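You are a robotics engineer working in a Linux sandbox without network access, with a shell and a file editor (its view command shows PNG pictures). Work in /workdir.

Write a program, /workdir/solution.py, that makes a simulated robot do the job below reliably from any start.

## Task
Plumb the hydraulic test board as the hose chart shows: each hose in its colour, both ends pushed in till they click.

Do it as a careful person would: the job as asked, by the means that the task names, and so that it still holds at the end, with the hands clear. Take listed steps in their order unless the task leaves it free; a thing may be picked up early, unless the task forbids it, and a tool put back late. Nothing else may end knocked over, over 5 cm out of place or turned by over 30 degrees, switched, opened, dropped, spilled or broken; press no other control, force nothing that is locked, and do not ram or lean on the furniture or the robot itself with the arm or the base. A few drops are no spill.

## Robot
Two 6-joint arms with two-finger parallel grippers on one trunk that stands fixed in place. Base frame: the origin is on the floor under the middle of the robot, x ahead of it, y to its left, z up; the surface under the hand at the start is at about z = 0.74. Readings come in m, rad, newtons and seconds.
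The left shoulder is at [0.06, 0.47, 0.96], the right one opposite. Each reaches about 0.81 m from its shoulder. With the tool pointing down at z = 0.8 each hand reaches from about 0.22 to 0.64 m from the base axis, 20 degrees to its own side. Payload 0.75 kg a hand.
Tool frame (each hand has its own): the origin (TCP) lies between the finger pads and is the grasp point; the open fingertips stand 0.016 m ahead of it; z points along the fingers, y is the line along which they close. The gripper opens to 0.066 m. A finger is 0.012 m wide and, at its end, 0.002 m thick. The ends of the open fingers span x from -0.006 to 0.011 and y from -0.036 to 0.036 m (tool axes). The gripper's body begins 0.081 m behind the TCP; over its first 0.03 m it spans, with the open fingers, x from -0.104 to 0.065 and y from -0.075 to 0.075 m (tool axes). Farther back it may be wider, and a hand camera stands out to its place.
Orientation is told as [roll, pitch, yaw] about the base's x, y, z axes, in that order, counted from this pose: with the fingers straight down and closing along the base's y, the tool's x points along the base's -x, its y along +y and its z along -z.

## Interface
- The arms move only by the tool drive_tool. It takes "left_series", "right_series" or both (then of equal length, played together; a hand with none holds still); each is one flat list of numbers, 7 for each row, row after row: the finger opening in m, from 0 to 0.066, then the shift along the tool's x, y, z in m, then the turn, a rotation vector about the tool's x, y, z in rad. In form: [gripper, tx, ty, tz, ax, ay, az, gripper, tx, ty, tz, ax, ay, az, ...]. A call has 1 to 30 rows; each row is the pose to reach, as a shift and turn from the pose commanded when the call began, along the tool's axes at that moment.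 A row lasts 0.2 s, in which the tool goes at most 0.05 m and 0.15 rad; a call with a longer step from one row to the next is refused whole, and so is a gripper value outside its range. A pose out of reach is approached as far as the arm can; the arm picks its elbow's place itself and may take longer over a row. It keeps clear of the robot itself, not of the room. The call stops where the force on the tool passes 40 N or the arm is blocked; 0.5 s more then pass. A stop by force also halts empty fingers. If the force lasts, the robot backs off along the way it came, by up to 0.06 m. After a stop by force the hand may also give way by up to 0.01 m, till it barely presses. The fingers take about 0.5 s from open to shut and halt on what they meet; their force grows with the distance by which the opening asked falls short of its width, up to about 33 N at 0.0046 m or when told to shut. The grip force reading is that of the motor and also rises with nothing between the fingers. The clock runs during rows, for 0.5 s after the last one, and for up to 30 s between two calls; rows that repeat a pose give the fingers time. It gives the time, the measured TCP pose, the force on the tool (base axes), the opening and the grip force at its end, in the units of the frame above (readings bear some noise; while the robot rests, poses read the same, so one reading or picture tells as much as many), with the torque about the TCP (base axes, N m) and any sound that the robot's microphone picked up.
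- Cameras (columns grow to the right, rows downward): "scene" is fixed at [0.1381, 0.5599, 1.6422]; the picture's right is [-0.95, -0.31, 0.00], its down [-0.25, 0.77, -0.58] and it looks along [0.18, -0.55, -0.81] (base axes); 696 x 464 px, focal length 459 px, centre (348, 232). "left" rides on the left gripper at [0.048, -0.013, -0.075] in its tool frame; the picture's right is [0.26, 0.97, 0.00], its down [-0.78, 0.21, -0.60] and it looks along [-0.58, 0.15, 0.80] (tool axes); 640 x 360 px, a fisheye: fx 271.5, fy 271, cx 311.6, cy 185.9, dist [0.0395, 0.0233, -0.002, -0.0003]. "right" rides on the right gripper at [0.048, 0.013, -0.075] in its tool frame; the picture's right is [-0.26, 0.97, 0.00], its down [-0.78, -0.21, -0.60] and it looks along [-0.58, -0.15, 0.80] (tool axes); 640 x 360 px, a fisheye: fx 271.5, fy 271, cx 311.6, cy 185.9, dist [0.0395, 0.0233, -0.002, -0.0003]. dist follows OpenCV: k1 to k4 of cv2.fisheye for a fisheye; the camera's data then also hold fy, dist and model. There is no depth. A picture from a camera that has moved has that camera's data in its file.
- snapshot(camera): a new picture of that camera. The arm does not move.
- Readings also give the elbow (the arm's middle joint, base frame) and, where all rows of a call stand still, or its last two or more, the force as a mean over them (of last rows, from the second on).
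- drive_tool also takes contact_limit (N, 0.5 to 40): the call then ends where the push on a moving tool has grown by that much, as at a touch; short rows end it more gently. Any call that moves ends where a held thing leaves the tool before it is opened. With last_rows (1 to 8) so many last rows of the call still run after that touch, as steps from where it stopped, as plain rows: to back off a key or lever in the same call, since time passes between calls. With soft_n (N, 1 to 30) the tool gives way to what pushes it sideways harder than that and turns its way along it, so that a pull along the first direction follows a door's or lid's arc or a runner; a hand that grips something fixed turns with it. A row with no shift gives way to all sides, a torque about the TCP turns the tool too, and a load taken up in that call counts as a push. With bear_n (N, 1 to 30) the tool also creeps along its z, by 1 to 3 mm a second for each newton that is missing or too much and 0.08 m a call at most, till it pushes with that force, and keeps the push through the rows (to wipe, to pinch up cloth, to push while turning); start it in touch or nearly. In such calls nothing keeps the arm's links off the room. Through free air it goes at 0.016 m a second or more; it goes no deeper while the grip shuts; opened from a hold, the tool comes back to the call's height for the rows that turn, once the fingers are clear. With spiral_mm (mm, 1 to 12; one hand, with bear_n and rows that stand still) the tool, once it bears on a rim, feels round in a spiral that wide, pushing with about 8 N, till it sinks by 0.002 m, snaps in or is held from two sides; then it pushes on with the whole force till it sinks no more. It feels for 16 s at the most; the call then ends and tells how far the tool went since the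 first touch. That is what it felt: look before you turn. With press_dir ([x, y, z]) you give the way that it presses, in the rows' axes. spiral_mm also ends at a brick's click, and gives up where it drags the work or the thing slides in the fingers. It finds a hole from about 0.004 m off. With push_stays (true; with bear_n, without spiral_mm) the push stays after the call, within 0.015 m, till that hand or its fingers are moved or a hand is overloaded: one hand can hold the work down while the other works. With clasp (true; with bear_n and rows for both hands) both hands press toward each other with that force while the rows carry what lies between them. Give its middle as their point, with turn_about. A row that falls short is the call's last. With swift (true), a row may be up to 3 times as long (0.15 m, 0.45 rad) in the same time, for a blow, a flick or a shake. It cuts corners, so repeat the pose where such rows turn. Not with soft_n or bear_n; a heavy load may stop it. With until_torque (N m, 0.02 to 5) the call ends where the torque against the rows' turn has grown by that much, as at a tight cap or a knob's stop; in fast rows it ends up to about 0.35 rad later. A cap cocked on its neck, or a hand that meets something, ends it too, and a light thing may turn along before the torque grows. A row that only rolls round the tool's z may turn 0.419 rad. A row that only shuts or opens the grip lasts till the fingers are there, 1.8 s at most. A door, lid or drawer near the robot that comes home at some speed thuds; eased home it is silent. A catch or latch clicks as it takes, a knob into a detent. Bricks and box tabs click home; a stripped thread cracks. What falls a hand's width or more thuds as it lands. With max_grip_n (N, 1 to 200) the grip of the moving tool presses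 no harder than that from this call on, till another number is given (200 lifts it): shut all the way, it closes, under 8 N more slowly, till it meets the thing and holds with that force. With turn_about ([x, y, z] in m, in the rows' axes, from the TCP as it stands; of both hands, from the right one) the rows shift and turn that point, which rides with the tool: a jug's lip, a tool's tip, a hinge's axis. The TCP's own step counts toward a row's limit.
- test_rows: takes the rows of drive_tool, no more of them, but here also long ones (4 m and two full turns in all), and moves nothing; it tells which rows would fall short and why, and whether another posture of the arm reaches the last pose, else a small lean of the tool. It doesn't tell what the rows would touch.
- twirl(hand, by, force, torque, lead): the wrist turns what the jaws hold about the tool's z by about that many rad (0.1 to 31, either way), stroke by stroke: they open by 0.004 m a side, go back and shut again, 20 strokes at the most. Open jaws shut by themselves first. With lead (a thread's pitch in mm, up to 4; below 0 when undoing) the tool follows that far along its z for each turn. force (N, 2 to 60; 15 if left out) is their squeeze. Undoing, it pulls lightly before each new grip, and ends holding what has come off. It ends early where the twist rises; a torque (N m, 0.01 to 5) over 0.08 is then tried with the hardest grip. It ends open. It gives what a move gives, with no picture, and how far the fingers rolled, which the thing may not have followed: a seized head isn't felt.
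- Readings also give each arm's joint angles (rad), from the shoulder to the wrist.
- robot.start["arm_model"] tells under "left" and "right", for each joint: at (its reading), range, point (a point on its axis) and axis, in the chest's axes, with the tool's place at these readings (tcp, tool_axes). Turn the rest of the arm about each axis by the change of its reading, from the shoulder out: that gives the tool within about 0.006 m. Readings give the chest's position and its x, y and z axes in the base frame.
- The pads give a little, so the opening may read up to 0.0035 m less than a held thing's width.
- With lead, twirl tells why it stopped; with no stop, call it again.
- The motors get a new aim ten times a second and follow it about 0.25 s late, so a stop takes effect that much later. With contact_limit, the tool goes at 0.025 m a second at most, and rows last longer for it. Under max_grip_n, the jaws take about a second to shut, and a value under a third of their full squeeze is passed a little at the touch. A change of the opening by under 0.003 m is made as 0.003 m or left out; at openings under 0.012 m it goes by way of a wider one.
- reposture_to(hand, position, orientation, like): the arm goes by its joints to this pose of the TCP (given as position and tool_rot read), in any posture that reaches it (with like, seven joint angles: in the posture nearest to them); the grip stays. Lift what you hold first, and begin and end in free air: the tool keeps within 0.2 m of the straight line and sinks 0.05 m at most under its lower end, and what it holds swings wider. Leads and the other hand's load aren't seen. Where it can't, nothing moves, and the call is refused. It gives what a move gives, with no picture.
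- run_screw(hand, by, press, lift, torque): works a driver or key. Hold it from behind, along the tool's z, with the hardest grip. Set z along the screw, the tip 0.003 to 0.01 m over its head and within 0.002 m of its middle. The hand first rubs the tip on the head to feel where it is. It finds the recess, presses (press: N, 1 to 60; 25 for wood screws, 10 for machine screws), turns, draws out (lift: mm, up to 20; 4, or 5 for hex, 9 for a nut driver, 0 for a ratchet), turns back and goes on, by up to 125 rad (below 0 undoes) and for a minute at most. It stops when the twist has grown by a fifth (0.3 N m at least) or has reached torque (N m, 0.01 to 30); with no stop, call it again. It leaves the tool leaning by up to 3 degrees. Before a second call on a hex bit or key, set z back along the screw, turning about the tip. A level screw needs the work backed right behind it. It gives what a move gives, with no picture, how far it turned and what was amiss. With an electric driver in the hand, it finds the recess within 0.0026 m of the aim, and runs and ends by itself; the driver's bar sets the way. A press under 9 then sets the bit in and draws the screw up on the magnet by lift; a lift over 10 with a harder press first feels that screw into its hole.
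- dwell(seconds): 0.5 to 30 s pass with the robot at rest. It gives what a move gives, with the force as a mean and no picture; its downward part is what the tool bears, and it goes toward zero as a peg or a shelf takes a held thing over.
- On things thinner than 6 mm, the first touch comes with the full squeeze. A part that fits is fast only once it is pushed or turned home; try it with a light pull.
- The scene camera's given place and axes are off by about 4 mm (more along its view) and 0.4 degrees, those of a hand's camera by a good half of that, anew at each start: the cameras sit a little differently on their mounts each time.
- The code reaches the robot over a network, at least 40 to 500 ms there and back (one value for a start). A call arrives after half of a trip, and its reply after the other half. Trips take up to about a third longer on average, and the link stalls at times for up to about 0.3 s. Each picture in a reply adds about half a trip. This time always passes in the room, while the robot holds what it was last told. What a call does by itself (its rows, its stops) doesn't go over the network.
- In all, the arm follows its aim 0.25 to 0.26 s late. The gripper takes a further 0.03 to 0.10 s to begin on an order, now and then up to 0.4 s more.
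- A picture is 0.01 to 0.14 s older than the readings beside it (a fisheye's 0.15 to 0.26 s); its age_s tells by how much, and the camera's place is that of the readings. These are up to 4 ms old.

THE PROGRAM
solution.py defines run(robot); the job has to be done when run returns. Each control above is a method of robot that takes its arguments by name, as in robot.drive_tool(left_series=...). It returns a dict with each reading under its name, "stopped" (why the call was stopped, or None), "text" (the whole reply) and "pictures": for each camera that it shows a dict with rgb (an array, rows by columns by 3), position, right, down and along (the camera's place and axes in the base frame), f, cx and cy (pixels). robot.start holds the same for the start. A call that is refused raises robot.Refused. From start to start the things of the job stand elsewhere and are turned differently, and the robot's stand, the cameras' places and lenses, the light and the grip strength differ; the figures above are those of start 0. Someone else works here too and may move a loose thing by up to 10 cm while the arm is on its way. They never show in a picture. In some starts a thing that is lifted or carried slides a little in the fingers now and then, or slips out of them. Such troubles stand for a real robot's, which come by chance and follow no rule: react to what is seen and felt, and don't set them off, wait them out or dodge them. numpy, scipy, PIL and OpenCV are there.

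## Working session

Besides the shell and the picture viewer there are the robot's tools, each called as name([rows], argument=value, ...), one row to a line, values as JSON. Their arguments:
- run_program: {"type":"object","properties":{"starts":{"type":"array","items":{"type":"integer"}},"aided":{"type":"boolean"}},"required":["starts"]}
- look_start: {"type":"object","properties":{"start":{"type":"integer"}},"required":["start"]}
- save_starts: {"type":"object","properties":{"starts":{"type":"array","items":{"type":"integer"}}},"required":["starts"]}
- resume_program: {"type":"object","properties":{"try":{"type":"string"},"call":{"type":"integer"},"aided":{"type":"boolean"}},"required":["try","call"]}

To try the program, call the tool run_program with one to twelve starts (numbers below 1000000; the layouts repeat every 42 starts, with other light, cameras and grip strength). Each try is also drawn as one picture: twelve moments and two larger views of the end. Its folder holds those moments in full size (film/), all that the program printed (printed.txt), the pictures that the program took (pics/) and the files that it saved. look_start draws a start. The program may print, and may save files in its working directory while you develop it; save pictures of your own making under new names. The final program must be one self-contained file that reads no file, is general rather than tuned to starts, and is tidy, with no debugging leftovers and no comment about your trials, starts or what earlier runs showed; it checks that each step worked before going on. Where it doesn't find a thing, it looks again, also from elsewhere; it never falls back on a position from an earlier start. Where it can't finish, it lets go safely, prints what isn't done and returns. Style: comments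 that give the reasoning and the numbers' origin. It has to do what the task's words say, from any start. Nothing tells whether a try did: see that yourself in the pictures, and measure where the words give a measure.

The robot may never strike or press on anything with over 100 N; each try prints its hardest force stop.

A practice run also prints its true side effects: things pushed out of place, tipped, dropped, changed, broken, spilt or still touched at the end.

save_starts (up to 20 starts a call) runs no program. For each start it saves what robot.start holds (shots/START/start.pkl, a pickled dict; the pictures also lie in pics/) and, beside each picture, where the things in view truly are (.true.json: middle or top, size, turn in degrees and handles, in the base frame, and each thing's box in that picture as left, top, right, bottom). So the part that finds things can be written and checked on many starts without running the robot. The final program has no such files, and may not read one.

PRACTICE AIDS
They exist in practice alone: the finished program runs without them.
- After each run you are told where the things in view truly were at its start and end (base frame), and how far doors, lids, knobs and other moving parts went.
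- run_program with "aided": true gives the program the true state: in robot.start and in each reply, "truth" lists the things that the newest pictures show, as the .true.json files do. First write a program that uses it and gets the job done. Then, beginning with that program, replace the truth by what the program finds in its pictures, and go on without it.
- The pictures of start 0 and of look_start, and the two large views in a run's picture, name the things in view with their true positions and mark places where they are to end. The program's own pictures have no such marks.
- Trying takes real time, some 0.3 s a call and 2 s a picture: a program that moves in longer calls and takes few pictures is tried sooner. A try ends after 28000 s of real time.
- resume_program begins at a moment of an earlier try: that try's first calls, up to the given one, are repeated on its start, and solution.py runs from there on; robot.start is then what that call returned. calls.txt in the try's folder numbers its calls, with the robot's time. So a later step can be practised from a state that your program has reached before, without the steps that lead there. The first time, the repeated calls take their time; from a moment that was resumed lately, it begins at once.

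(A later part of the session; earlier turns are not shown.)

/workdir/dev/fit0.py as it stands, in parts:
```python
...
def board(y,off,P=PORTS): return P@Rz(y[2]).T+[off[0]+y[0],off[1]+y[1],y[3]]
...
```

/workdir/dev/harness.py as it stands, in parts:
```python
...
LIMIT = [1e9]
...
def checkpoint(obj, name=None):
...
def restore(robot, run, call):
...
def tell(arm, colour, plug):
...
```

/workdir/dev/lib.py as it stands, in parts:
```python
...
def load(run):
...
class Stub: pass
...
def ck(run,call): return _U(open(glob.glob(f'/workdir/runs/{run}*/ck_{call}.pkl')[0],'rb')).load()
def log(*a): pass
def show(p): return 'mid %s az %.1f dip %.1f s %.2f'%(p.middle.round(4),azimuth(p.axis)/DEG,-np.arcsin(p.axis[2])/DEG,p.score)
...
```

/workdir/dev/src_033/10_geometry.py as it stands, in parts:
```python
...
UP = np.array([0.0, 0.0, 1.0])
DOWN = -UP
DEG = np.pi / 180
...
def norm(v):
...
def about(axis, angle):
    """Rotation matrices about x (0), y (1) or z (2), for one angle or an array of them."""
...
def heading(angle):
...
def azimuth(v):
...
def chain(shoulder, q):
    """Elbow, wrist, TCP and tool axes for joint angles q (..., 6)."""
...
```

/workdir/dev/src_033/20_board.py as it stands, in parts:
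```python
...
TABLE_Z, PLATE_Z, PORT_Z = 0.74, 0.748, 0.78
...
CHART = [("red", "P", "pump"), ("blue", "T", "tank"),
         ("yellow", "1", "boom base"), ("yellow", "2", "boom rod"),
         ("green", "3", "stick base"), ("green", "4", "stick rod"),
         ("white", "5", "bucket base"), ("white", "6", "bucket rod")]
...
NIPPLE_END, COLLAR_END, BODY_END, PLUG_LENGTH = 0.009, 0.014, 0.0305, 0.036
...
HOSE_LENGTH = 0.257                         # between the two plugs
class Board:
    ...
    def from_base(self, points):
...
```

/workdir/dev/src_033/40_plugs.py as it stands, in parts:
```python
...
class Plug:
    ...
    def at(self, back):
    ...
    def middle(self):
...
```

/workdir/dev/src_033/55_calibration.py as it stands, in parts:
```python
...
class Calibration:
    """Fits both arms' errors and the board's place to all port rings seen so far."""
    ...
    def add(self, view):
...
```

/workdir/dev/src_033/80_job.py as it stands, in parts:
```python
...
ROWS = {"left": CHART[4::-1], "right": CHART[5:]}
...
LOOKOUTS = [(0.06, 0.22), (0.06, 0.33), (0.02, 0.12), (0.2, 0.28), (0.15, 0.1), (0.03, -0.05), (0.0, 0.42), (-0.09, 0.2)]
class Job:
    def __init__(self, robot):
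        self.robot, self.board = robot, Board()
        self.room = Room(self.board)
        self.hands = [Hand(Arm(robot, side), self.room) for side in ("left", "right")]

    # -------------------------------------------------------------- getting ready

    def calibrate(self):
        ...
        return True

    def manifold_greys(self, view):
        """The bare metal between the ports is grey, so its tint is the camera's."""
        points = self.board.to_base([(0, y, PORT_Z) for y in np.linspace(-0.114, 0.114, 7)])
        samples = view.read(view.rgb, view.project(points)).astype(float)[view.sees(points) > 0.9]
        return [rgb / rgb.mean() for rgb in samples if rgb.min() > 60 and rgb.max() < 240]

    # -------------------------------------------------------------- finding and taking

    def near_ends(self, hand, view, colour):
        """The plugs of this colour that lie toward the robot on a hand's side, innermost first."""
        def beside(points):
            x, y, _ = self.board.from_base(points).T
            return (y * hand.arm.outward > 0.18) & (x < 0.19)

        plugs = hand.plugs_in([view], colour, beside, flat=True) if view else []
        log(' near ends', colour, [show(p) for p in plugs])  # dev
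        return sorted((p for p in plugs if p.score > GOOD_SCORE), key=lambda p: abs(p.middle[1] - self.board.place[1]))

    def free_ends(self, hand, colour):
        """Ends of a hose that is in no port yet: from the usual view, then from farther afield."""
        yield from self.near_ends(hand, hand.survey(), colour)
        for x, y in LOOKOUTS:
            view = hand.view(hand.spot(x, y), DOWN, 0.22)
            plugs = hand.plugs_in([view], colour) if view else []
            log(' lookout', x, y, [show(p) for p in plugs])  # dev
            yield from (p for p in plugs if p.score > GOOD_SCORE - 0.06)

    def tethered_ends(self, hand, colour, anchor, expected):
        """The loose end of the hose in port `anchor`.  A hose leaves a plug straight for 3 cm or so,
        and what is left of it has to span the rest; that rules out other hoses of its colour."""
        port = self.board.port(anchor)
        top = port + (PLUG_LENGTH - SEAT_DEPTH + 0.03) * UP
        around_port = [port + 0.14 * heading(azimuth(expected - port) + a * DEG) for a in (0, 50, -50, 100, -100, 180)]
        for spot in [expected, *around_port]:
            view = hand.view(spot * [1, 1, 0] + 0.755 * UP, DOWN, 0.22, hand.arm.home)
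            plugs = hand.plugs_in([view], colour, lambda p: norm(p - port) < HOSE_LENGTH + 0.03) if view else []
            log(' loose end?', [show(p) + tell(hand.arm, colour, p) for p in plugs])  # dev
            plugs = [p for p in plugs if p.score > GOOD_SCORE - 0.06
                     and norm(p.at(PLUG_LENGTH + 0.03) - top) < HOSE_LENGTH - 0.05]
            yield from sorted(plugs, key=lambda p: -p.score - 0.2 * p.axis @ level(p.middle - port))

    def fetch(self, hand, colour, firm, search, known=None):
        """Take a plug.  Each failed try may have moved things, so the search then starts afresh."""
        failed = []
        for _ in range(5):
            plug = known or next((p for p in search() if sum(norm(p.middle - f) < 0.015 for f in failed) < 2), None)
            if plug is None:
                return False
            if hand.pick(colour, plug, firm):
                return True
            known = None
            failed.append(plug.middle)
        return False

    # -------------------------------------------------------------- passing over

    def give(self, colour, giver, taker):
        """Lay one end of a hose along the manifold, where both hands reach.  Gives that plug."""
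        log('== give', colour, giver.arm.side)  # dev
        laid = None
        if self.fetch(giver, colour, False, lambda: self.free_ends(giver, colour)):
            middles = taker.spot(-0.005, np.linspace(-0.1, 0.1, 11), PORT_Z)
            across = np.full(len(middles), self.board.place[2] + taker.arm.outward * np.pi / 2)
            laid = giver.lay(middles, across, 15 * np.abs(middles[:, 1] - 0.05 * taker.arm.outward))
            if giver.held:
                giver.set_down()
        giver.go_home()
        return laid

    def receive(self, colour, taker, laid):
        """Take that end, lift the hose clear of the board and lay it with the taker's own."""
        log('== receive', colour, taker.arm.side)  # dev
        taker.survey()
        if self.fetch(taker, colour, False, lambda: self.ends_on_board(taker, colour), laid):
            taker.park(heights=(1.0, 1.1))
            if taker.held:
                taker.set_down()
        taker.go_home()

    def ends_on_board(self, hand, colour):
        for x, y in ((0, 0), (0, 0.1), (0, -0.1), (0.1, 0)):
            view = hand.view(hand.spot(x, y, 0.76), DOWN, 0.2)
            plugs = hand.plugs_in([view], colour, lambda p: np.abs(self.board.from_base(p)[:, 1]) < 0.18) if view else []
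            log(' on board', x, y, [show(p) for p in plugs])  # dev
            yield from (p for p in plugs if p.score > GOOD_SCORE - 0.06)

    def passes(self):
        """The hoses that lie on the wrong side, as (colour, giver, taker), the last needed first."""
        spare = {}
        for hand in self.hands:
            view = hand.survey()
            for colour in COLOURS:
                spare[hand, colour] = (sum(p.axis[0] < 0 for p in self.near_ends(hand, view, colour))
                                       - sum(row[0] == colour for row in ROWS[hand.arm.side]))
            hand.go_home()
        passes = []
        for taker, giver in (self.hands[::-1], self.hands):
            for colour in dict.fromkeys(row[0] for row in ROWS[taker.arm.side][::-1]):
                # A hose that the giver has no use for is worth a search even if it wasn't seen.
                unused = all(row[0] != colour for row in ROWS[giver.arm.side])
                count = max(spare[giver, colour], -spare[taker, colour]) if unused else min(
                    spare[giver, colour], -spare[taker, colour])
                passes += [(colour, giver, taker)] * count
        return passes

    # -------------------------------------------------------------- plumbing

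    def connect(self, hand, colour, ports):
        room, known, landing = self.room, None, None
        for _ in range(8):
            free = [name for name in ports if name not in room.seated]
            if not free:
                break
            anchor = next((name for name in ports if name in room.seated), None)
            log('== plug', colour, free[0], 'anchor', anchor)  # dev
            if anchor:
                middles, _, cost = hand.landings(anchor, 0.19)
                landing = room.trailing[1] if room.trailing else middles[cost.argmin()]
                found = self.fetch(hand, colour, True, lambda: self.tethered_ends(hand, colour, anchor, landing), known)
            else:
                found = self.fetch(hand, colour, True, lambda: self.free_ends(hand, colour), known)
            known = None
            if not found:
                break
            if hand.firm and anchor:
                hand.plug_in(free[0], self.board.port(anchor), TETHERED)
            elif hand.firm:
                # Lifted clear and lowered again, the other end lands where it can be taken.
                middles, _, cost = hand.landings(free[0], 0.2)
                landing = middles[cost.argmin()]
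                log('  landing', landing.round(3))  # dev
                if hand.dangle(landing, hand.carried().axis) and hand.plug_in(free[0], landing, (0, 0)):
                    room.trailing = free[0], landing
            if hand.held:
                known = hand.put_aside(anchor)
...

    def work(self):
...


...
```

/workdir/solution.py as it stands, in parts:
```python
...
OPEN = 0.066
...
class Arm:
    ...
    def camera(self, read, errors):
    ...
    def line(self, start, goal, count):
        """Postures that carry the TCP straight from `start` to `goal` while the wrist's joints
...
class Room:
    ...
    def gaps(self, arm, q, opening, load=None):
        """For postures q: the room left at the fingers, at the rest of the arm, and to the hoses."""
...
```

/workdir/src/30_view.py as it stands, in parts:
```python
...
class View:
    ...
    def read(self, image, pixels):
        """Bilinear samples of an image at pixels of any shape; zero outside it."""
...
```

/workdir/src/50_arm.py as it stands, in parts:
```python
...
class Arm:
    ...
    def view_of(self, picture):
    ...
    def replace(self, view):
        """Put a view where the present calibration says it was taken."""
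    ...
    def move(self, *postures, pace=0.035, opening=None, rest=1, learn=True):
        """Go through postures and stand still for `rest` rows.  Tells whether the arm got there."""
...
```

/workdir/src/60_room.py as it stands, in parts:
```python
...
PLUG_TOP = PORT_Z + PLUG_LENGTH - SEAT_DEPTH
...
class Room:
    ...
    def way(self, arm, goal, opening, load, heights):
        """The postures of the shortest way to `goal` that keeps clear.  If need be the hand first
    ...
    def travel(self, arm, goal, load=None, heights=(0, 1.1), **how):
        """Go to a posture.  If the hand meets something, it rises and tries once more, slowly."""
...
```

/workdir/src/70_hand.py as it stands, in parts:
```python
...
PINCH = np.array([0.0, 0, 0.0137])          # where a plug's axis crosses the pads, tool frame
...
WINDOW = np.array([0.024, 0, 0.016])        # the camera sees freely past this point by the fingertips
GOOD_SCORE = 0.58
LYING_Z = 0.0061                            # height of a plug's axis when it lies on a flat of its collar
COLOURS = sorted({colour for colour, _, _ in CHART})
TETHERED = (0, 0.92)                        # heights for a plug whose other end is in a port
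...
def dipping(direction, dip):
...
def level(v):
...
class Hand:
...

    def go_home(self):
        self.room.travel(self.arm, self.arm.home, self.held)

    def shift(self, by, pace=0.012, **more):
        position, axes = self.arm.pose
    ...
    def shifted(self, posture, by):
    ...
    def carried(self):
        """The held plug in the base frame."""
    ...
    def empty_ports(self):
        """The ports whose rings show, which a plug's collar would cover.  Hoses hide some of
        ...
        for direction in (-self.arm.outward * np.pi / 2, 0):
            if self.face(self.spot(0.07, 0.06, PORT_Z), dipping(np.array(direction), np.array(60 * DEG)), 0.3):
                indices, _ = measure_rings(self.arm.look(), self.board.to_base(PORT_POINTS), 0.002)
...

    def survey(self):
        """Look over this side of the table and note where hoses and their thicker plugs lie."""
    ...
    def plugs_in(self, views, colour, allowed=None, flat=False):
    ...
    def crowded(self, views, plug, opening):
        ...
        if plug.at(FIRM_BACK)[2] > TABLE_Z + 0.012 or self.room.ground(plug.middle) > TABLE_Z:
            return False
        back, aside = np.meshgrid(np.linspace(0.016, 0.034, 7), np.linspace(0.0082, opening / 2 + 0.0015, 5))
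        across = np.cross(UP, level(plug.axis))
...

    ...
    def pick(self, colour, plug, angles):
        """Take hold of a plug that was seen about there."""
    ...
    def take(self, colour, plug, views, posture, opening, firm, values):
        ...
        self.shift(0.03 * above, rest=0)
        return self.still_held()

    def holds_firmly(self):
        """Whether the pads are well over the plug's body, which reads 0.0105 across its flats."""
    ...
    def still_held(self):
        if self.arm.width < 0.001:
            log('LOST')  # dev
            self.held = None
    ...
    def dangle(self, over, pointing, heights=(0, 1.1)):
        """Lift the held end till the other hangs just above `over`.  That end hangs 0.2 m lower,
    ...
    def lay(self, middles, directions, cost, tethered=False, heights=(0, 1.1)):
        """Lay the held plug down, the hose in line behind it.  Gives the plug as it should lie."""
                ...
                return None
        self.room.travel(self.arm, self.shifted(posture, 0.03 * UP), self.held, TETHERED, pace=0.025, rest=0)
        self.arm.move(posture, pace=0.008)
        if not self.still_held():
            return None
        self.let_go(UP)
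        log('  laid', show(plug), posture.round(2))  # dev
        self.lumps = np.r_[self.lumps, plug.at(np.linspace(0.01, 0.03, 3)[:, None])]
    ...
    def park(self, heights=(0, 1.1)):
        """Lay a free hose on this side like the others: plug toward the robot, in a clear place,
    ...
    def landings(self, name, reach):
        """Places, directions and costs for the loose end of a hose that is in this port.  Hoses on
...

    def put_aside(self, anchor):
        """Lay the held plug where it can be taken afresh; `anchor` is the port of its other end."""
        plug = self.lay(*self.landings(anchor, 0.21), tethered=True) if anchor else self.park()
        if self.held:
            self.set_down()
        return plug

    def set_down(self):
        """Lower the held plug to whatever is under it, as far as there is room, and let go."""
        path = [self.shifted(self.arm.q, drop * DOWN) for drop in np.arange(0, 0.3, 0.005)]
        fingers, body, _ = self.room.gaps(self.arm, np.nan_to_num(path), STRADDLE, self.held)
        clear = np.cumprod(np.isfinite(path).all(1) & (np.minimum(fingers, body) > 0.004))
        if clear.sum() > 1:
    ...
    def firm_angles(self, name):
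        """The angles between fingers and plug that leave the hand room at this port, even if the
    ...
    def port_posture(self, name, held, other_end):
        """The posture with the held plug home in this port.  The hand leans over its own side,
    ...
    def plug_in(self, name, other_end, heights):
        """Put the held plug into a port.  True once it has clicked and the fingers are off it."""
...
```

```bash
cd /workdir; python3 - <<'E'
def sub(f,a,b,n=1):
    s=open('src/'+f).read(); assert s.count(a)>=1,(f,a); assert n!=1 or s.count(a)==1,(f,a,s.count(a)); open('src/'+f,'w').write(s.replace(a,b))
sub('70_hand.py','dipping(np.array(direction), np.array(60 * DEG))','dipping(direction, 60 * DEG)')
sub('70_hand.py','''        self.room.travel(self.arm, self.shifted(posture, 0.03 * UP), self.held, TETHERED, pace=0.025, rest=0)
        self.arm.move(posture, pace=0.008)
''','''        if not self.room.travel(self.arm, self.shifted(posture, 0.03 * UP), self.held, TETHERED, pace=0.025, rest=0):
            return None
        self.arm.move(posture, pace=0.008)
''')
sub('70_hand.py','''        if self.held:
            self.set_down()
        return plug

    def set_down(self):
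        """Lower the held plug to whatever is under it, as far as there is room, and let go."""
''','''        self.set_down()
        return plug

    def set_down(self):
        """If a plug is still held, lower it to whatever is under it, as far as there is room, and let go."""
        if not self.still_held():
            return
''')
sub('70_hand.py','''        if self.arm.width < 0.001:
            log('LOST')  # dev''','''        if self.arm.width < 0.001:
            if self.held: log('LOST')  # dev''')
sub('70_hand.py','''            self.still_held()
            return False
        for _ in range(3):''','''            return False
        for _ in range(3):''')
sub('70_hand.py','''        plug = self.lay(*self.landings(anchor, 0.21), tethered=True) if anchor else self.park()
''','''        if not self.still_held():
            return None
        plug = self.lay(*self.landings(anchor, 0.21), tethered=True) if anchor else self.park()
''')
s=open('src/80_job.py').read(); i=s.index('    # -------------------------------------------------------------- finding and taking')
head=s[:i].replace('''for side in ("left", "right")]
''','''for side in ("left", "right")]
        self.resting = []                   # the near ends that the last survey showed
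''')
open('src/80_job.py','w').write(head+'''    # -------------------------------------------------------------- finding and taking

    def near_ends(self, hand, view, colour):
        """The plugs of this colour that lie toward the robot on a hand's side, innermost first."""
        def beside(points):
            x, y, _ = self.board.from_base(points).T
            return (y * hand.arm.outward > 0.18) & (x < 0.19)

        plugs = hand.plugs_in([view], colour, beside, flat=True) if view else []
        log(' near ends', colour, [show(p) for p in plugs])  # dev
        return sorted((p for p in plugs if p.score > GOOD_SCORE), key=lambda p: abs(p.middle[1] - self.board.place[1]))

    def free_ends(self, hand, colour):
        """Ends of a hose that is in no port yet: from the usual view, then from farther afield."""
        self.resting = self.near_ends(hand, hand.survey(), colour)
        yield from self.resting
        for x, y in LOOKOUTS:
            view = hand.view(hand.spot(x, y), DOWN, 0.22)
            plugs = hand.plugs_in([view], colour) if view else []
            log(' lookout', x, y, [show(p) for p in plugs])  # dev
            yield from (p for p in plugs if p.score > FAIR_SCORE)

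    def tethered_ends(self, hand, colour, anchor, expected):
        """The loose end of the hose in port `anchor`, as against those of other hoses of its colour.
        They lie where they lay before, or too far off: a hose leaves a plug straight for 3 cm or so,
        and what is left of it has to span the rest."""
        port = self.board.port(anchor)
        top = port * [1, 1, 0] + (PLUG_TOP + 0.03) * UP

        def belongs(plug):
            return norm(plug.at(PLUG_LENGTH + 0.03) - top) < HOSE_LENGTH - 0.05 and not any(
                norm(plug.middle - other.middle) < 0.02 and plug.axis @ other.axis > 0.8 for other in self.resting)

        around_port = [port + 0.14 * heading(azimuth(expected - port) + a * DEG) for a in (0, 50, -50, 100, -100, 180)]
        for spot in [expected, *around_port]:
            view = hand.view(spot * [1, 1, 0] + 0.755 * UP, DOWN, 0.22, hand.arm.home)
            plugs = hand.plugs_in([view], colour, lambda p: norm(p - port) < HOSE_LENGTH + 0.03) if view else []
            log(' loose end?', [show(p) + tell(hand.arm, colour, p) for p in plugs])  # dev
            yield from sorted((p for p in plugs if p.score > FAIR_SCORE and belongs(p)),
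                              key=lambda p: -p.score - 0.2 * p.axis @ level(p.middle - port))

    def fetch(self, hand, colour, angles, search, known=None):
        """Take a plug.  Each failed try may have moved things, so the search then starts afresh."""
        failed = []
        for _ in range(5):
            plug = known or next((p for p in search() if sum(norm(p.middle - f) < 0.015 for f in failed) < 2), None)
            if plug is None:
                return False
            if hand.pick(colour, plug, angles):
                return True
            known = None
            failed.append(plug.middle)
        return False

    # -------------------------------------------------------------- passing over

    def give(self, colour, giver, taker):
        """Lay one end of a hose along the manifold, where both hands reach.  Gives that plug."""
        log('== give', colour, giver.arm.side)  # dev
        laid = None
        if self.fetch(giver, colour, (), lambda: self.free_ends(giver, colour)):
            middles = taker.spot(-0.005, np.linspace(-0.1, 0.1, 11), PORT_Z)
            across = np.full(len(middles), self.board.place[2] + taker.arm.outward * np.pi / 2)
            laid = giver.lay(middles, across, 15 * np.abs(middles[:, 1] - 0.05 * taker.arm.outward))
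            giver.set_down()
        giver.go_home()
        return laid

    def receive(self, colour, taker, laid):
        """Take that end, lift the hose clear of the board and lay it with the taker's own."""
        log('== receive', colour, taker.arm.side)  # dev
        taker.survey()
        if self.fetch(taker, colour, (), lambda: self.ends_on_board(taker, colour), laid):
            taker.park(heights=(1.0, 1.1))
            taker.set_down()
        taker.go_home()

    def ends_on_board(self, hand, colour):
        for x, y in ((0, 0), (0, 0.1), (0, -0.1), (0.1, 0)):
            view = hand.view(hand.spot(x, y, 0.76), DOWN, 0.2)
            plugs = hand.plugs_in([view], colour, lambda p: np.abs(self.board.from_base(p)[:, 1]) < 0.18) if view else []
            log(' on board', x, y, [show(p) for p in plugs])  # dev
            yield from (p for p in plugs if p.score > FAIR_SCORE)

    def passes(self):
        """The hoses that lie on the wrong side, as (colour, giver, taker), the last needed first."""
        spare = {}
        for hand in self.hands:
            view = hand.survey()
            for colour in COLOURS:
                # A straight hose shows the end that points at the robot; a curled one may show both.
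                ends = self.near_ends(hand, view, colour)
                count = max(sum(p.axis[0] < 0 for p in ends), (len(ends) + 1) // 2)
                spare[hand, colour] = count - sum(row[0] == colour for row in ROWS[hand.arm.side])
            hand.go_home()
        passes = []
        for taker, giver in (self.hands[::-1], self.hands):
            for colour in dict.fromkeys(row[0] for row in ROWS[taker.arm.side][::-1]):
                # A hose that the giver has no use for is worth a search even if it wasn't seen.
                unused = all(row[0] != colour for row in ROWS[giver.arm.side])
                count = (max if unused else min)(spare[giver, colour], -spare[taker, colour])
                passes += [(colour, giver, taker)] * count
        log('== passes', [(c, g.arm.side) for c, g, _ in passes])  # dev
        return passes

    def share_out(self):
        """Pass hoses over, and count again, till each side has the ones it needs."""
        for _ in range(3):
            passes = self.passes()
            if not passes:
                break
            for colour, giver, taker in passes:
                self.receive(colour, taker, self.give(colour, giver, taker))
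                checkpoint(self)  # dev

    # -------------------------------------------------------------- plumbing

    def connect(self, hand, colour, *ports):
        """Plug in one hose, an end at a time.  An end that won't go in is laid down and taken afresh."""
        room, known = self.room, None
        for _ in range(8):
            name = next((name for name in ports if name not in room.seated), None)
            anchor = next((name for name in ports if name in room.seated), None)
            if name is None:
                break
            log('== plug', colour, name, 'anchor', anchor)  # dev
            landing = room.trailing[1] if room.trailing else hand.landing(anchor or name)
            search = (lambda: self.tethered_ends(hand, colour, anchor, landing)) if anchor else (
                lambda: self.free_ends(hand, colour))
            if not self.fetch(hand, colour, hand.firm_angles(name), search, known):
                break
            if hand.firm and anchor:
                hand.plug_in(name, self.board.port(anchor), TETHERED)
            elif hand.firm:
                # Lifted clear and lowered again, the other end lands where it can be taken.  On the
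                # way to the port it slides by about 3 cm toward the board and away from the plug.
                landing, pointing = hand.landing(name), hand.carried().axis
                over = landing + 0.03 * (level(landing - self.board.port(name)) + level(pointing))
                log('  landing', landing.round(3))  # dev
                if hand.dangle(over, pointing) and hand.plug_in(name, landing, (0, 0)):
                    room.trailing = name, landing
            known = hand.put_aside(anchor)
            checkpoint(self)  # dev
        room.trailing = None

    def inspect(self, hand):
        """Strike off the plugs that have come out again."""
        log('== inspect', hand.arm.side)  # dev
        for name in hand.empty_ports():
            self.room.seated.pop(name, None)

    def missing(self, rows):
        return [row for row in rows if not all(name in self.room.seated for name in row[1:])]

    def plumb(self, hand):
        """Connect a hand's hoses, always the innermost that is missing, in two goes each at most."""
        goes = []
        while row := next((row for row in self.missing(ROWS[hand.arm.side]) if goes.count(row) < 2), None):
            goes.append(row)
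            pops = hand.arm.sounds.count("pop")
            self.connect(hand, *row)
            if hand.arm.sounds.count("pop") > pops:         # the sound of a plug that is pulled out
                self.inspect(hand)
        hand.go_home()

    def work(self):
        if not self.calibrate():
            print("The board's ports could not be found.")
            return
        checkpoint(self)  # dev
        self.share_out()
        checkpoint(self)  # dev
        self.plumb_all()

    def plumb_all(self):
        for _ in range(2):
            for hand in self.hands:
                self.plumb(hand)
            for hand in self.hands:
                self.inspect(hand)
                hand.go_home()
            if not self.missing(CHART):
                break

    def finish(self):
        for hand in self.hands:
            hand.set_down()
            hand.go_home()
        for colour, one, other in self.missing(CHART):
            print(f"Not done: the {colour} hose from {one} to {other}.")
        if not self.missing(CHART):
            print("All hoses are in, and each end has clicked.")


def run(robot):
    job = Job(robot)
    for step in (job.work, job.finish):
        try:
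            step()
        except (robot.Refused, ValueError) as error:
            log(traceback.format_exc())  # dev
            print("Stopped early:", error)
''')
sub('70_hand.py','''GOOD_SCORE = 0.58
''','''GOOD_SCORE, FAIR_SCORE = 0.58, 0.52         # fits that count as a plug, and as worth a closer look
''')
sub('70_hand.py','''    def put_aside(self, anchor):''','''    def landing(self, name):
        """The best place for the end that a hose's own arch puts down 0.17 m from this port."""
        middles, _, cost = self.landings(name, 0.17)
        return middles[cost.argmin()]

    def put_aside(self, anchor):''')
sub('70_hand.py','''    def go_home(self):
        self.room.travel(self.arm, self.arm.home, self.held)
''','''    def go_home(self):
        if np.abs(self.arm.q - self.arm.home).max() > 0.05:
            self.room.travel(self.arm, self.arm.home, self.held)
''')
E
cat > dev/go.py <<'E'


_final_run = run
def run(robot):
    cfg = eval(open('/workdir/dev/cfg.txt').read())
    k = int(os.getcwd().split('start')[-1])
    LIMIT[0] = cfg.get('limit', 1e9); DROPS[:] = cfg.get('drops', {}).get(k, [])
    if robot.start.get('t', 1) > 0.5:
        job = restore(robot, *cfg[k]); LIMIT[0] = robot.start.get('t', 0) + cfg.get('limit', 1e9)
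        if not hasattr(job, 'resting'): job.resting = []
        exec(cfg.get('do', 'job.plumb_all(); job.finish()'))
    elif k in cfg.get('do', {}):
        job = Job(robot); job.calibrate(); checkpoint(job); exec(cfg['do'][k])
    else:
        _final_run(robot)
    log('END')
DROPS = []
E
cat > dev/j5.py <<'E'
import sys; sys.path.insert(0,'/workdir/dev')
from lib import *
job=ck('030_start1',29)
for place in ([0.29,-0.09,0],[0.29,0.07,0],[0.35,0,0],[0.41,-0.09,0],[0.41,0.07,0]):
    job.board.place=np.array(place); job.room.seated={}; print(place)
    for h in job.hands:
        out=[]
        for c,a,b in ROWS[h.arm.side]:
            for name,other in ((a,h.landing(a)),(b,job.board.port(a))):
                qs=[]
                for th,bk,n in ((52,24.5,1),(54,22,4),(51,23,-2)):
                    ax=about(1,th*DEG)@UP; held=Plug(PINCH+bk/1000*ax+n/1000*np.array([ax[2],0,-ax[0]]),ax)
                    qs.append(h.port_posture(name,held,other))
                q=qs[0]
                out.append('%s:%s%s/%.0f'%(name[:7],'NONE' if q is None else '%.0f'%(azimuth(chain(h.arm.shoulder,q)[3][:,2])/DEG),'!'*sum(x is None for x in qs),h.firm_angles(name)[-1][0]/DEG))
                job.room.seated[name]=c
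        print('  ',' '.join(out))
E
time python3 dev/j5.py
```

```text
[0.29, -0.09, 0]
   3:-90/70 stick b:-95/70 2:-90/57 boom ro:-80/70 1:-90/57 boom ba:-95/57 T:-90/70 tank:-80/70 P:-100/70 pump:-85/70
   4:90/70 stick r:85/70 5:90/70 bucket :65/70 6:90/70 bucket :85/70
[0.29, 0.07, 0]
   3:-90/70 stick b:-100/70 2:-90/57 boom ro:-75/70 1:-90/57 boom ba:-95/57 T:-90/70 tank:-80/70 P:-90/70 pump:-85/70
   4:90/70 stick r:85/70 5:90/70 bucket :70/70 6:100/70 bucket :85/70
[0.35, 0, 0]
   3:-20/70 stick b:-95/70 2:-25/63 boom ro:-75/70 1:-15/63 boom ba:-95/57 T:-15/70 tank:-75/70 P:-15/70 pump:-85/70
   4:15/70 stick r:85/70 5:15/70 bucket :65/70 6:15/70 bucket :85/70
[0.41, -0.09, 0]
   3:-20/70 stick b:-60!/57 2:-25/70 boom ro:-65/70 1:-20/70 boom ba:-90/57 T:-15/70 tank:-75/70 P:-15/70 pump:-80/70
   4:15/70 stick r:85/70 5:15/70 bucket :60/70 6:15/70 bucket :85/70
[0.41, 0.07, 0]
   3:-20/70 stick b:-95/70 2:-25/70 boom ro:-75/70 1:-15/70 boom ba:-95/57 T:-15/70 tank:-75/70 P:-15/70 pump:-85/70
   4:15/70 stick r:75/70 5:15/70 bucket :65/70 6:15/70 bucket :80/70
real	0m2.878s
user	0m2.887s
sys	0m0.120s
```

```bash
cd /workdir; ls shots | sort -n | tr '\n' ' '; ls shots/8/pics; python3 - <<'E'
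import json,glob
for k in range(20):
    d={}
    for f in glob.glob(f'shots/{k}/pics/*.true.json'):
        T=json.load(open(f)); T=T if isinstance(T,list) else T.get('things',T)
        for t in T: d.setdefault(t['name'],[]).append(t)
    if k==8: print({n:len(v) for n,v in d.items()})
E
cat > dev/k3.py <<'E'
from lib import *
for k in range(20):
    r=Stub(); r.start=pickle.load(open(f'/workdir/shots/{k}/start.pkl','rb'))
    arms=[Arm(r,'left'),Arm(r,'right')]; b=Board(); c=Calibration(arms,b)
    ok=[c.add(a.view_of(r.start['pictures'][a.side])) for a in arms]
    print(k,ok,b.place.round(3))
E
cd dev; python3 k3.py
```

```text
0 1 2 3 4 5 6 7 8 9 10 11 12 13 14 15 16 17 18 19 000_left.json
000_left.png
000_left.true.json
000_right.json
000_right.png
000_right.true.json
000_scene.json
000_scene.png
000_scene.true.json
{'red hose': 3, 'red hose end': 6, 'blue hose': 3, 'blue hose end': 6, 'yellow hose': 6, 'yellow hose end': 12, 'green hose': 6, 'green hose end': 6}
0 [True, True] [0.299 0.016 0.013]
1 [True, True] [ 0.355 -0.038  0.002]
2 [True, True] [ 0.306 -0.031 -0.036]
3 [True, True] [ 0.354 -0.038 -0.021]
4 [False, False] [0.34 0.   0.  ]
5 [True, True] [0.297 0.058 0.018]
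6 [True, True] [ 0.349 -0.033  0.038]
7 [False, True] [ 0.345 -0.046  0.027]
8 [True, True] [ 0.354 -0.089 -0.001]
9 [True, True] [ 0.301  0.017 -0.026]
10 [True, True] [0.301 0.07  0.015]
11 [True, True] [ 0.3   -0.035  0.007]
12 [True, True] [ 0.303 -0.034 -0.   ]
13 [True, True] [ 0.299 -0.04  -0.002]
14 [True, True] [0.345 0.061 0.019]
15 [True, False] [ 0.313  0.022 -0.004]
16 [True, False] [ 0.335 -0.094  0.016]
17 [True, False] [ 0.401 -0.036  0.027]
18 [True, True] [0.305 0.01  0.003]
19 [True, True] [ 0.303 -0.038 -0.011]
```

```bash
cd /workdir; python3 - <<'E'
s=open('dev/go.py').read()
s=s.replace("    cfg = eval(open('/workdir/dev/cfg.txt').read())\n","    cfg = CFG\n").replace("    k = int(os.getcwd().split('start')[-1])\n","    k = os.getcwd().split('start')[-1]; k = int(k) if k.isdigit() else -1\n")
s=s.replace("if robot.start.get('t', 1) > 0.5:","if k in cfg:")
open('dev/go.py','w').write(s)
E
cat > dev/mk.sh <<'E'
#!/bin/bash
# mk.sh : library + driver + harness -> solution.py
cd /workdir; (cat src/[1-8]*.py dev/go.py; echo "CFG = $(cat dev/cfg.txt)"; cat dev/harness.py) > solution.py; python3 -m py_compile solution.py
E
echo "{'limit':2200}" > dev/cfg.txt; bash dev/mk.sh; python3 -m pyflakes solution.py 2>&1 | head; cat > dev/k4.py <<'E'
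from lib import *
# dry check of the inspection poses
job=ck('033_start6',606)
for place in ([0.29,-0.09,0],[0.29,0.07,0],[0.41,-0.09,0],[0.41,0.07,0]):
  job.board.place=np.array(place)
  for h in job.hands:
    def travel(arm,goal,**k):
        st=job.room.way(arm,goal,OPEN,None,(0,1.1)); path=np.concatenate([arm.line(a,b,10) for a,b in zip([arm.q,*st],st)])
        g=job.room.gaps(arm,path,OPEN); p,R=chain(arm.shoulder,goal)[2:]
        cam=arm.camera(goal-arm.errors[:6],arm.errors)[0]
        print(place,arm.side,'tcp',job.board.from_base(p).round(2),'cam',job.board.from_base(cam).round(2),goal.round(1),len(st),[x.min().round(3) for x in g]); arm.read=goal-arm.errors[:6]; return False
    job.room.travel=travel; h.arm.read=h.arm.home-h.arm.errors[:6]; h.empty_ports()
E
cd dev; python3 k4.py
```

```text
python3.13: No module named pyflakes
[0.29, -0.09, 0] left tcp [0.1  0.17 0.97] cam [0.07 0.21 1.04] [-0.6  0.4  1.5 -0.7  1.2 -0.3] 1 [np.float32(0.078), np.float32(0.115), np.float32(0.052)]
[0.29, -0.09, 0] left tcp [-0.01  0.06  0.98] cam [-0.08  0.06  1.04] [-1.2  0.5  1.1  0.2  1.3 -1.3] 1 [np.float32(0.134), np.float32(0.127), np.float32(0.03)]
[0.29, -0.09, 0] right tcp [ 0.09 -0.18  0.96] cam [ 0.07 -0.21  1.04] [0.2 0.1 2.  0.8 1.2 0.3] 1 [np.float32(0.133), np.float32(0.133), np.float32(0.053)]
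[0.29, -0.09, 0] right tcp [-0.02 -0.05  0.98] cam [-0.08 -0.06  1.04] [ 1.1  0.1  1.8 -0.2  1.2  0.7] 1 [np.float32(0.132), np.float32(0.143), np.float32(0.032)]
[0.29, 0.07, 0] left tcp [0.09 0.18 0.96] cam [0.07 0.21 1.04] [-0.2  0.1  2.  -0.9  1.2 -0.3] 1 [np.float32(0.135), np.float32(0.142), np.float32(0.051)]
[0.29, 0.07, 0] left tcp [-0.02  0.05  0.98] cam [-0.08  0.06  1.04] [-1.1  0.1  1.7  0.2  1.2 -0.7] 1 [np.float32(0.135), np.float32(0.143), np.float32(0.028)]
[0.29, 0.07, 0] right tcp [ 0.1  -0.17  0.96] cam [ 0.07 -0.21  1.04] [0.6 0.4 1.5 0.7 1.2 0.3] 1 [np.float32(0.054), np.float32(0.104), np.float32(0.05)]
[0.29, 0.07, 0] right tcp [-0.01 -0.06  0.98] cam [-0.08 -0.06  1.04] [ 1.2  0.4  1.3 -0.2  1.2  1.3] 1 [np.float32(0.134), np.float32(0.128), np.float32(0.032)]
[0.41, -0.09, 0] left tcp [0.09 0.18 0.96] cam [0.07 0.21 1.04] [-0.5  0.7  1.1 -0.8  1.3 -0.8] 1 [np.float32(0.077), np.float32(0.142), np.float32(0.051)]
[0.41, -0.09, 0] left tcp [-0.02  0.08  0.98] cam [-0.08  0.06  1.04] [-1.   0.6  1.1  0.2  1.1 -1.6] 1 [np.float32(0.135), np.float32(0.154), np.float32(0.03)]
[0.41, -0.09, 0] right tcp [ 0.09 -0.18  0.96] cam [ 0.07 -0.21  1.04] [0.1 0.5 1.4 0.8 1.4 0.4] 1 [np.float32(0.133), np.float32(0.142), np.float32(0.053)]
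[0.41, -0.09, 0] right tcp [-0.02 -0.05  0.98] cam [-0.08 -0.06  1.04] [ 0.9  0.3  1.5 -0.2  1.2  0.4] 1 [np.float32(0.132), np.float32(0.146), np.float32(0.031)]
[0.41, 0.07, 0] left tcp [0.09 0.18 0.96] cam [0.07 0.21 1.04] [-0.2  0.5  1.4 -0.8  1.4 -0.5] 1 [np.float32(0.135), np.float32(0.142), np.float32(0.051)]
[0.41, 0.07, 0] left tcp [-0.02  0.05  0.98] cam [-0.08  0.06  1.04] [-0.9  0.3  1.4  0.2  1.3 -0.4] 1 [np.float32(0.135), np.float32(0.146), np.float32(0.027)]
[0.41, 0.07, 0] right tcp [ 0.09 -0.18  0.96] cam [ 0.07 -0.21  1.04] [0.4 0.6 1.1 0.8 1.3 0.7] 1 [np.float32(0.053), np.float32(0.1), np.float32(0.053)]
[0.41, 0.07, 0] right tcp [-0.01 -0.06  0.98] cam [-0.08 -0.06  1.04] [ 1.   0.7  0.9 -0.2  1.3  1. ] 1 [np.float32(0.132), np.float32(0.149), np.float32(0.031)]
```

run_program(starts=[10,17], aided=true)

```text
start 10: the program ran to its end; ended at 1055 s after 469 calls; force stops 1, the hardest at 46 N; side effects: hose yellow b is still touched; picture: runs/034_start10/film.png
truly, at the start (base frame, m): red hose middle [0.396, 0.277, 0.743]; red hose end middle [0.25, 0.273, 0.746], turned -88.0 degrees; red hose end middle [0.542, 0.283, 0.746], turned -88.0 degrees; blue hose middle [0.523, -0.257, 0.743]; blue hose end middle [0.377, -0.242, 0.746], turned -92.0 degrees; blue hose end middle [0.668, -0.273, 0.746], turned -95.0 degrees; yellow hose middle [0.408, 0.318, 0.743]; yellow hose end middle [0.262, 0.307, 0.746], turned -86.0 degrees; yellow hose end middle [0.554, 0.326, 0.746], turned -86.0 degrees; yellow hose middle [0.464, -0.262, 0.745]; yellow hose end middle [0.318, -0.275, 0.746], turned -87.0 degrees; yellow hose end middle [0.609, -0.245, 0.746], turned -82.0 degrees; green hose middle [0.471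, 0.365, 0.743]; green hose end middle [0.325, 0.356, 0.746], turned -86.0 degrees; green hose end middle [0.617, 0.376, 0.746], turned -86.0 degrees; green hose middle [0.41, -0.147, 0.743]
truly, at the end (base frame, m): red hose middle [0.396, 0.269, 0.743]; red hose end middle [0.251, 0.272, 0.746], turned -98.0 degrees; red hose end middle [0.541, 0.283, 0.746], turned -86.0 degrees; blue hose middle [0.419, 0.416, 0.744]; blue hose end middle [0.273, 0.425, 0.746], turned -90.0 degrees; blue hose end middle [0.565, 0.403, 0.746], turned 174.0 degrees; yellow hose middle [0.373, 0.097, 0.855]; yellow hose end middle [0.3, 0.083, 0.789], turned -91.0 degrees; yellow hose end middle [0.434, 0.169, 0.803], turned 0.0 degrees; yellow hose middle [0.393, 0.428, 0.745]; yellow hose end middle [0.508, 0.396, 0.747], turned 39.0 degrees; yellow hose end middle [0.272, 0.386, 0.746], turned 79.0 degrees; green hose middle [0.348, 0.007, 0.859]; green hose end middle [0.3, 0.045, 0.789], turned -132.0 degrees; green hose end middle [0.385, 0.019, 0.789], turned 32.0 degrees; green hose middle [0.41, -0.139, 0.743]
Stopped early: row 1 steps farther than a row can; nothing moved
Stopped early: row 1 steps farther than a row can; nothing moved

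start 17: the program ran to its end; ended at 1512 s after 663 calls; force stops 0; side effects: none; picture: runs/034_start17/film.png
truly, at the start (base frame, m): red hose middle [0.51, 0.172, 0.743]; red hose end middle [0.364, 0.174, 0.746], turned -90.0 degrees; red hose end middle [0.656, 0.174, 0.746], turned -90.0 degrees; blue hose middle [0.615, -0.382, 0.745]; blue hose end middle [0.477, -0.343, 0.746], turned -112.0 degrees; blue hose end middle [0.76, -0.389, 0.746], turned -88.0 degrees; yellow hose middle [0.587, 0.218, 0.743]; yellow hose end middle [0.442, 0.2, 0.746], turned -82.0 degrees; yellow hose end middle [0.732, 0.238, 0.746], turned -79.0 degrees; yellow hose middle [0.552, -0.389, 0.745]; yellow hose end middle [0.411, -0.363, 0.746], turned -96.0 degrees; yellow hose end middle [0.679, -0.453, 0.746], turned -127.0 degrees; green hose middle [0.516, 0.242, 0.743]; green hose end middle [0.37, 0.245, 0.746], turned -92.0 degrees; green hose end middle [0.662, 0.252, 0.746], turned -84.0 degrees; green hose middle [0.51, -0.247, 0.743]
truly, at the end (base frame, m): red hose middle [0.463, 0.083, 0.862]; red hose end middle [0.4, 0.097, 0.789], turned -74.0 degrees; red hose end middle [0.51, 0.094, 0.789], turned -12.0 degrees; blue hose middle [0.495, 0.061, 0.852]; blue hose end middle [0.4, 0.059, 0.789], turned -74.0 degrees; blue hose end middle [0.58, 0.07, 0.789], turned 15.0 degrees; yellow hose middle [0.482, -0.016, 0.857]; yellow hose end middle [0.4, -0.017, 0.789], turned -83.0 degrees; yellow hose end middle [0.555, -0.001, 0.789], turned 19.0 degrees; yellow hose middle [0.449, 0.0, 0.863]; yellow hose end middle [0.4, 0.021, 0.789], turned -16.0 degrees; yellow hose end middle [0.485, -0.001, 0.789], turned 32.0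 degrees; green hose middle [0.454, -0.076, 0.864]; green hose end middle [0.4, -0.055, 0.789], turned -79.0 degrees; green hose end middle [0.485, -0.081, 0.789], turned 5.0 degrees; green hose middle [0.481, -0.088, 0.859]
All hoses are in, and each end has clicked.
```

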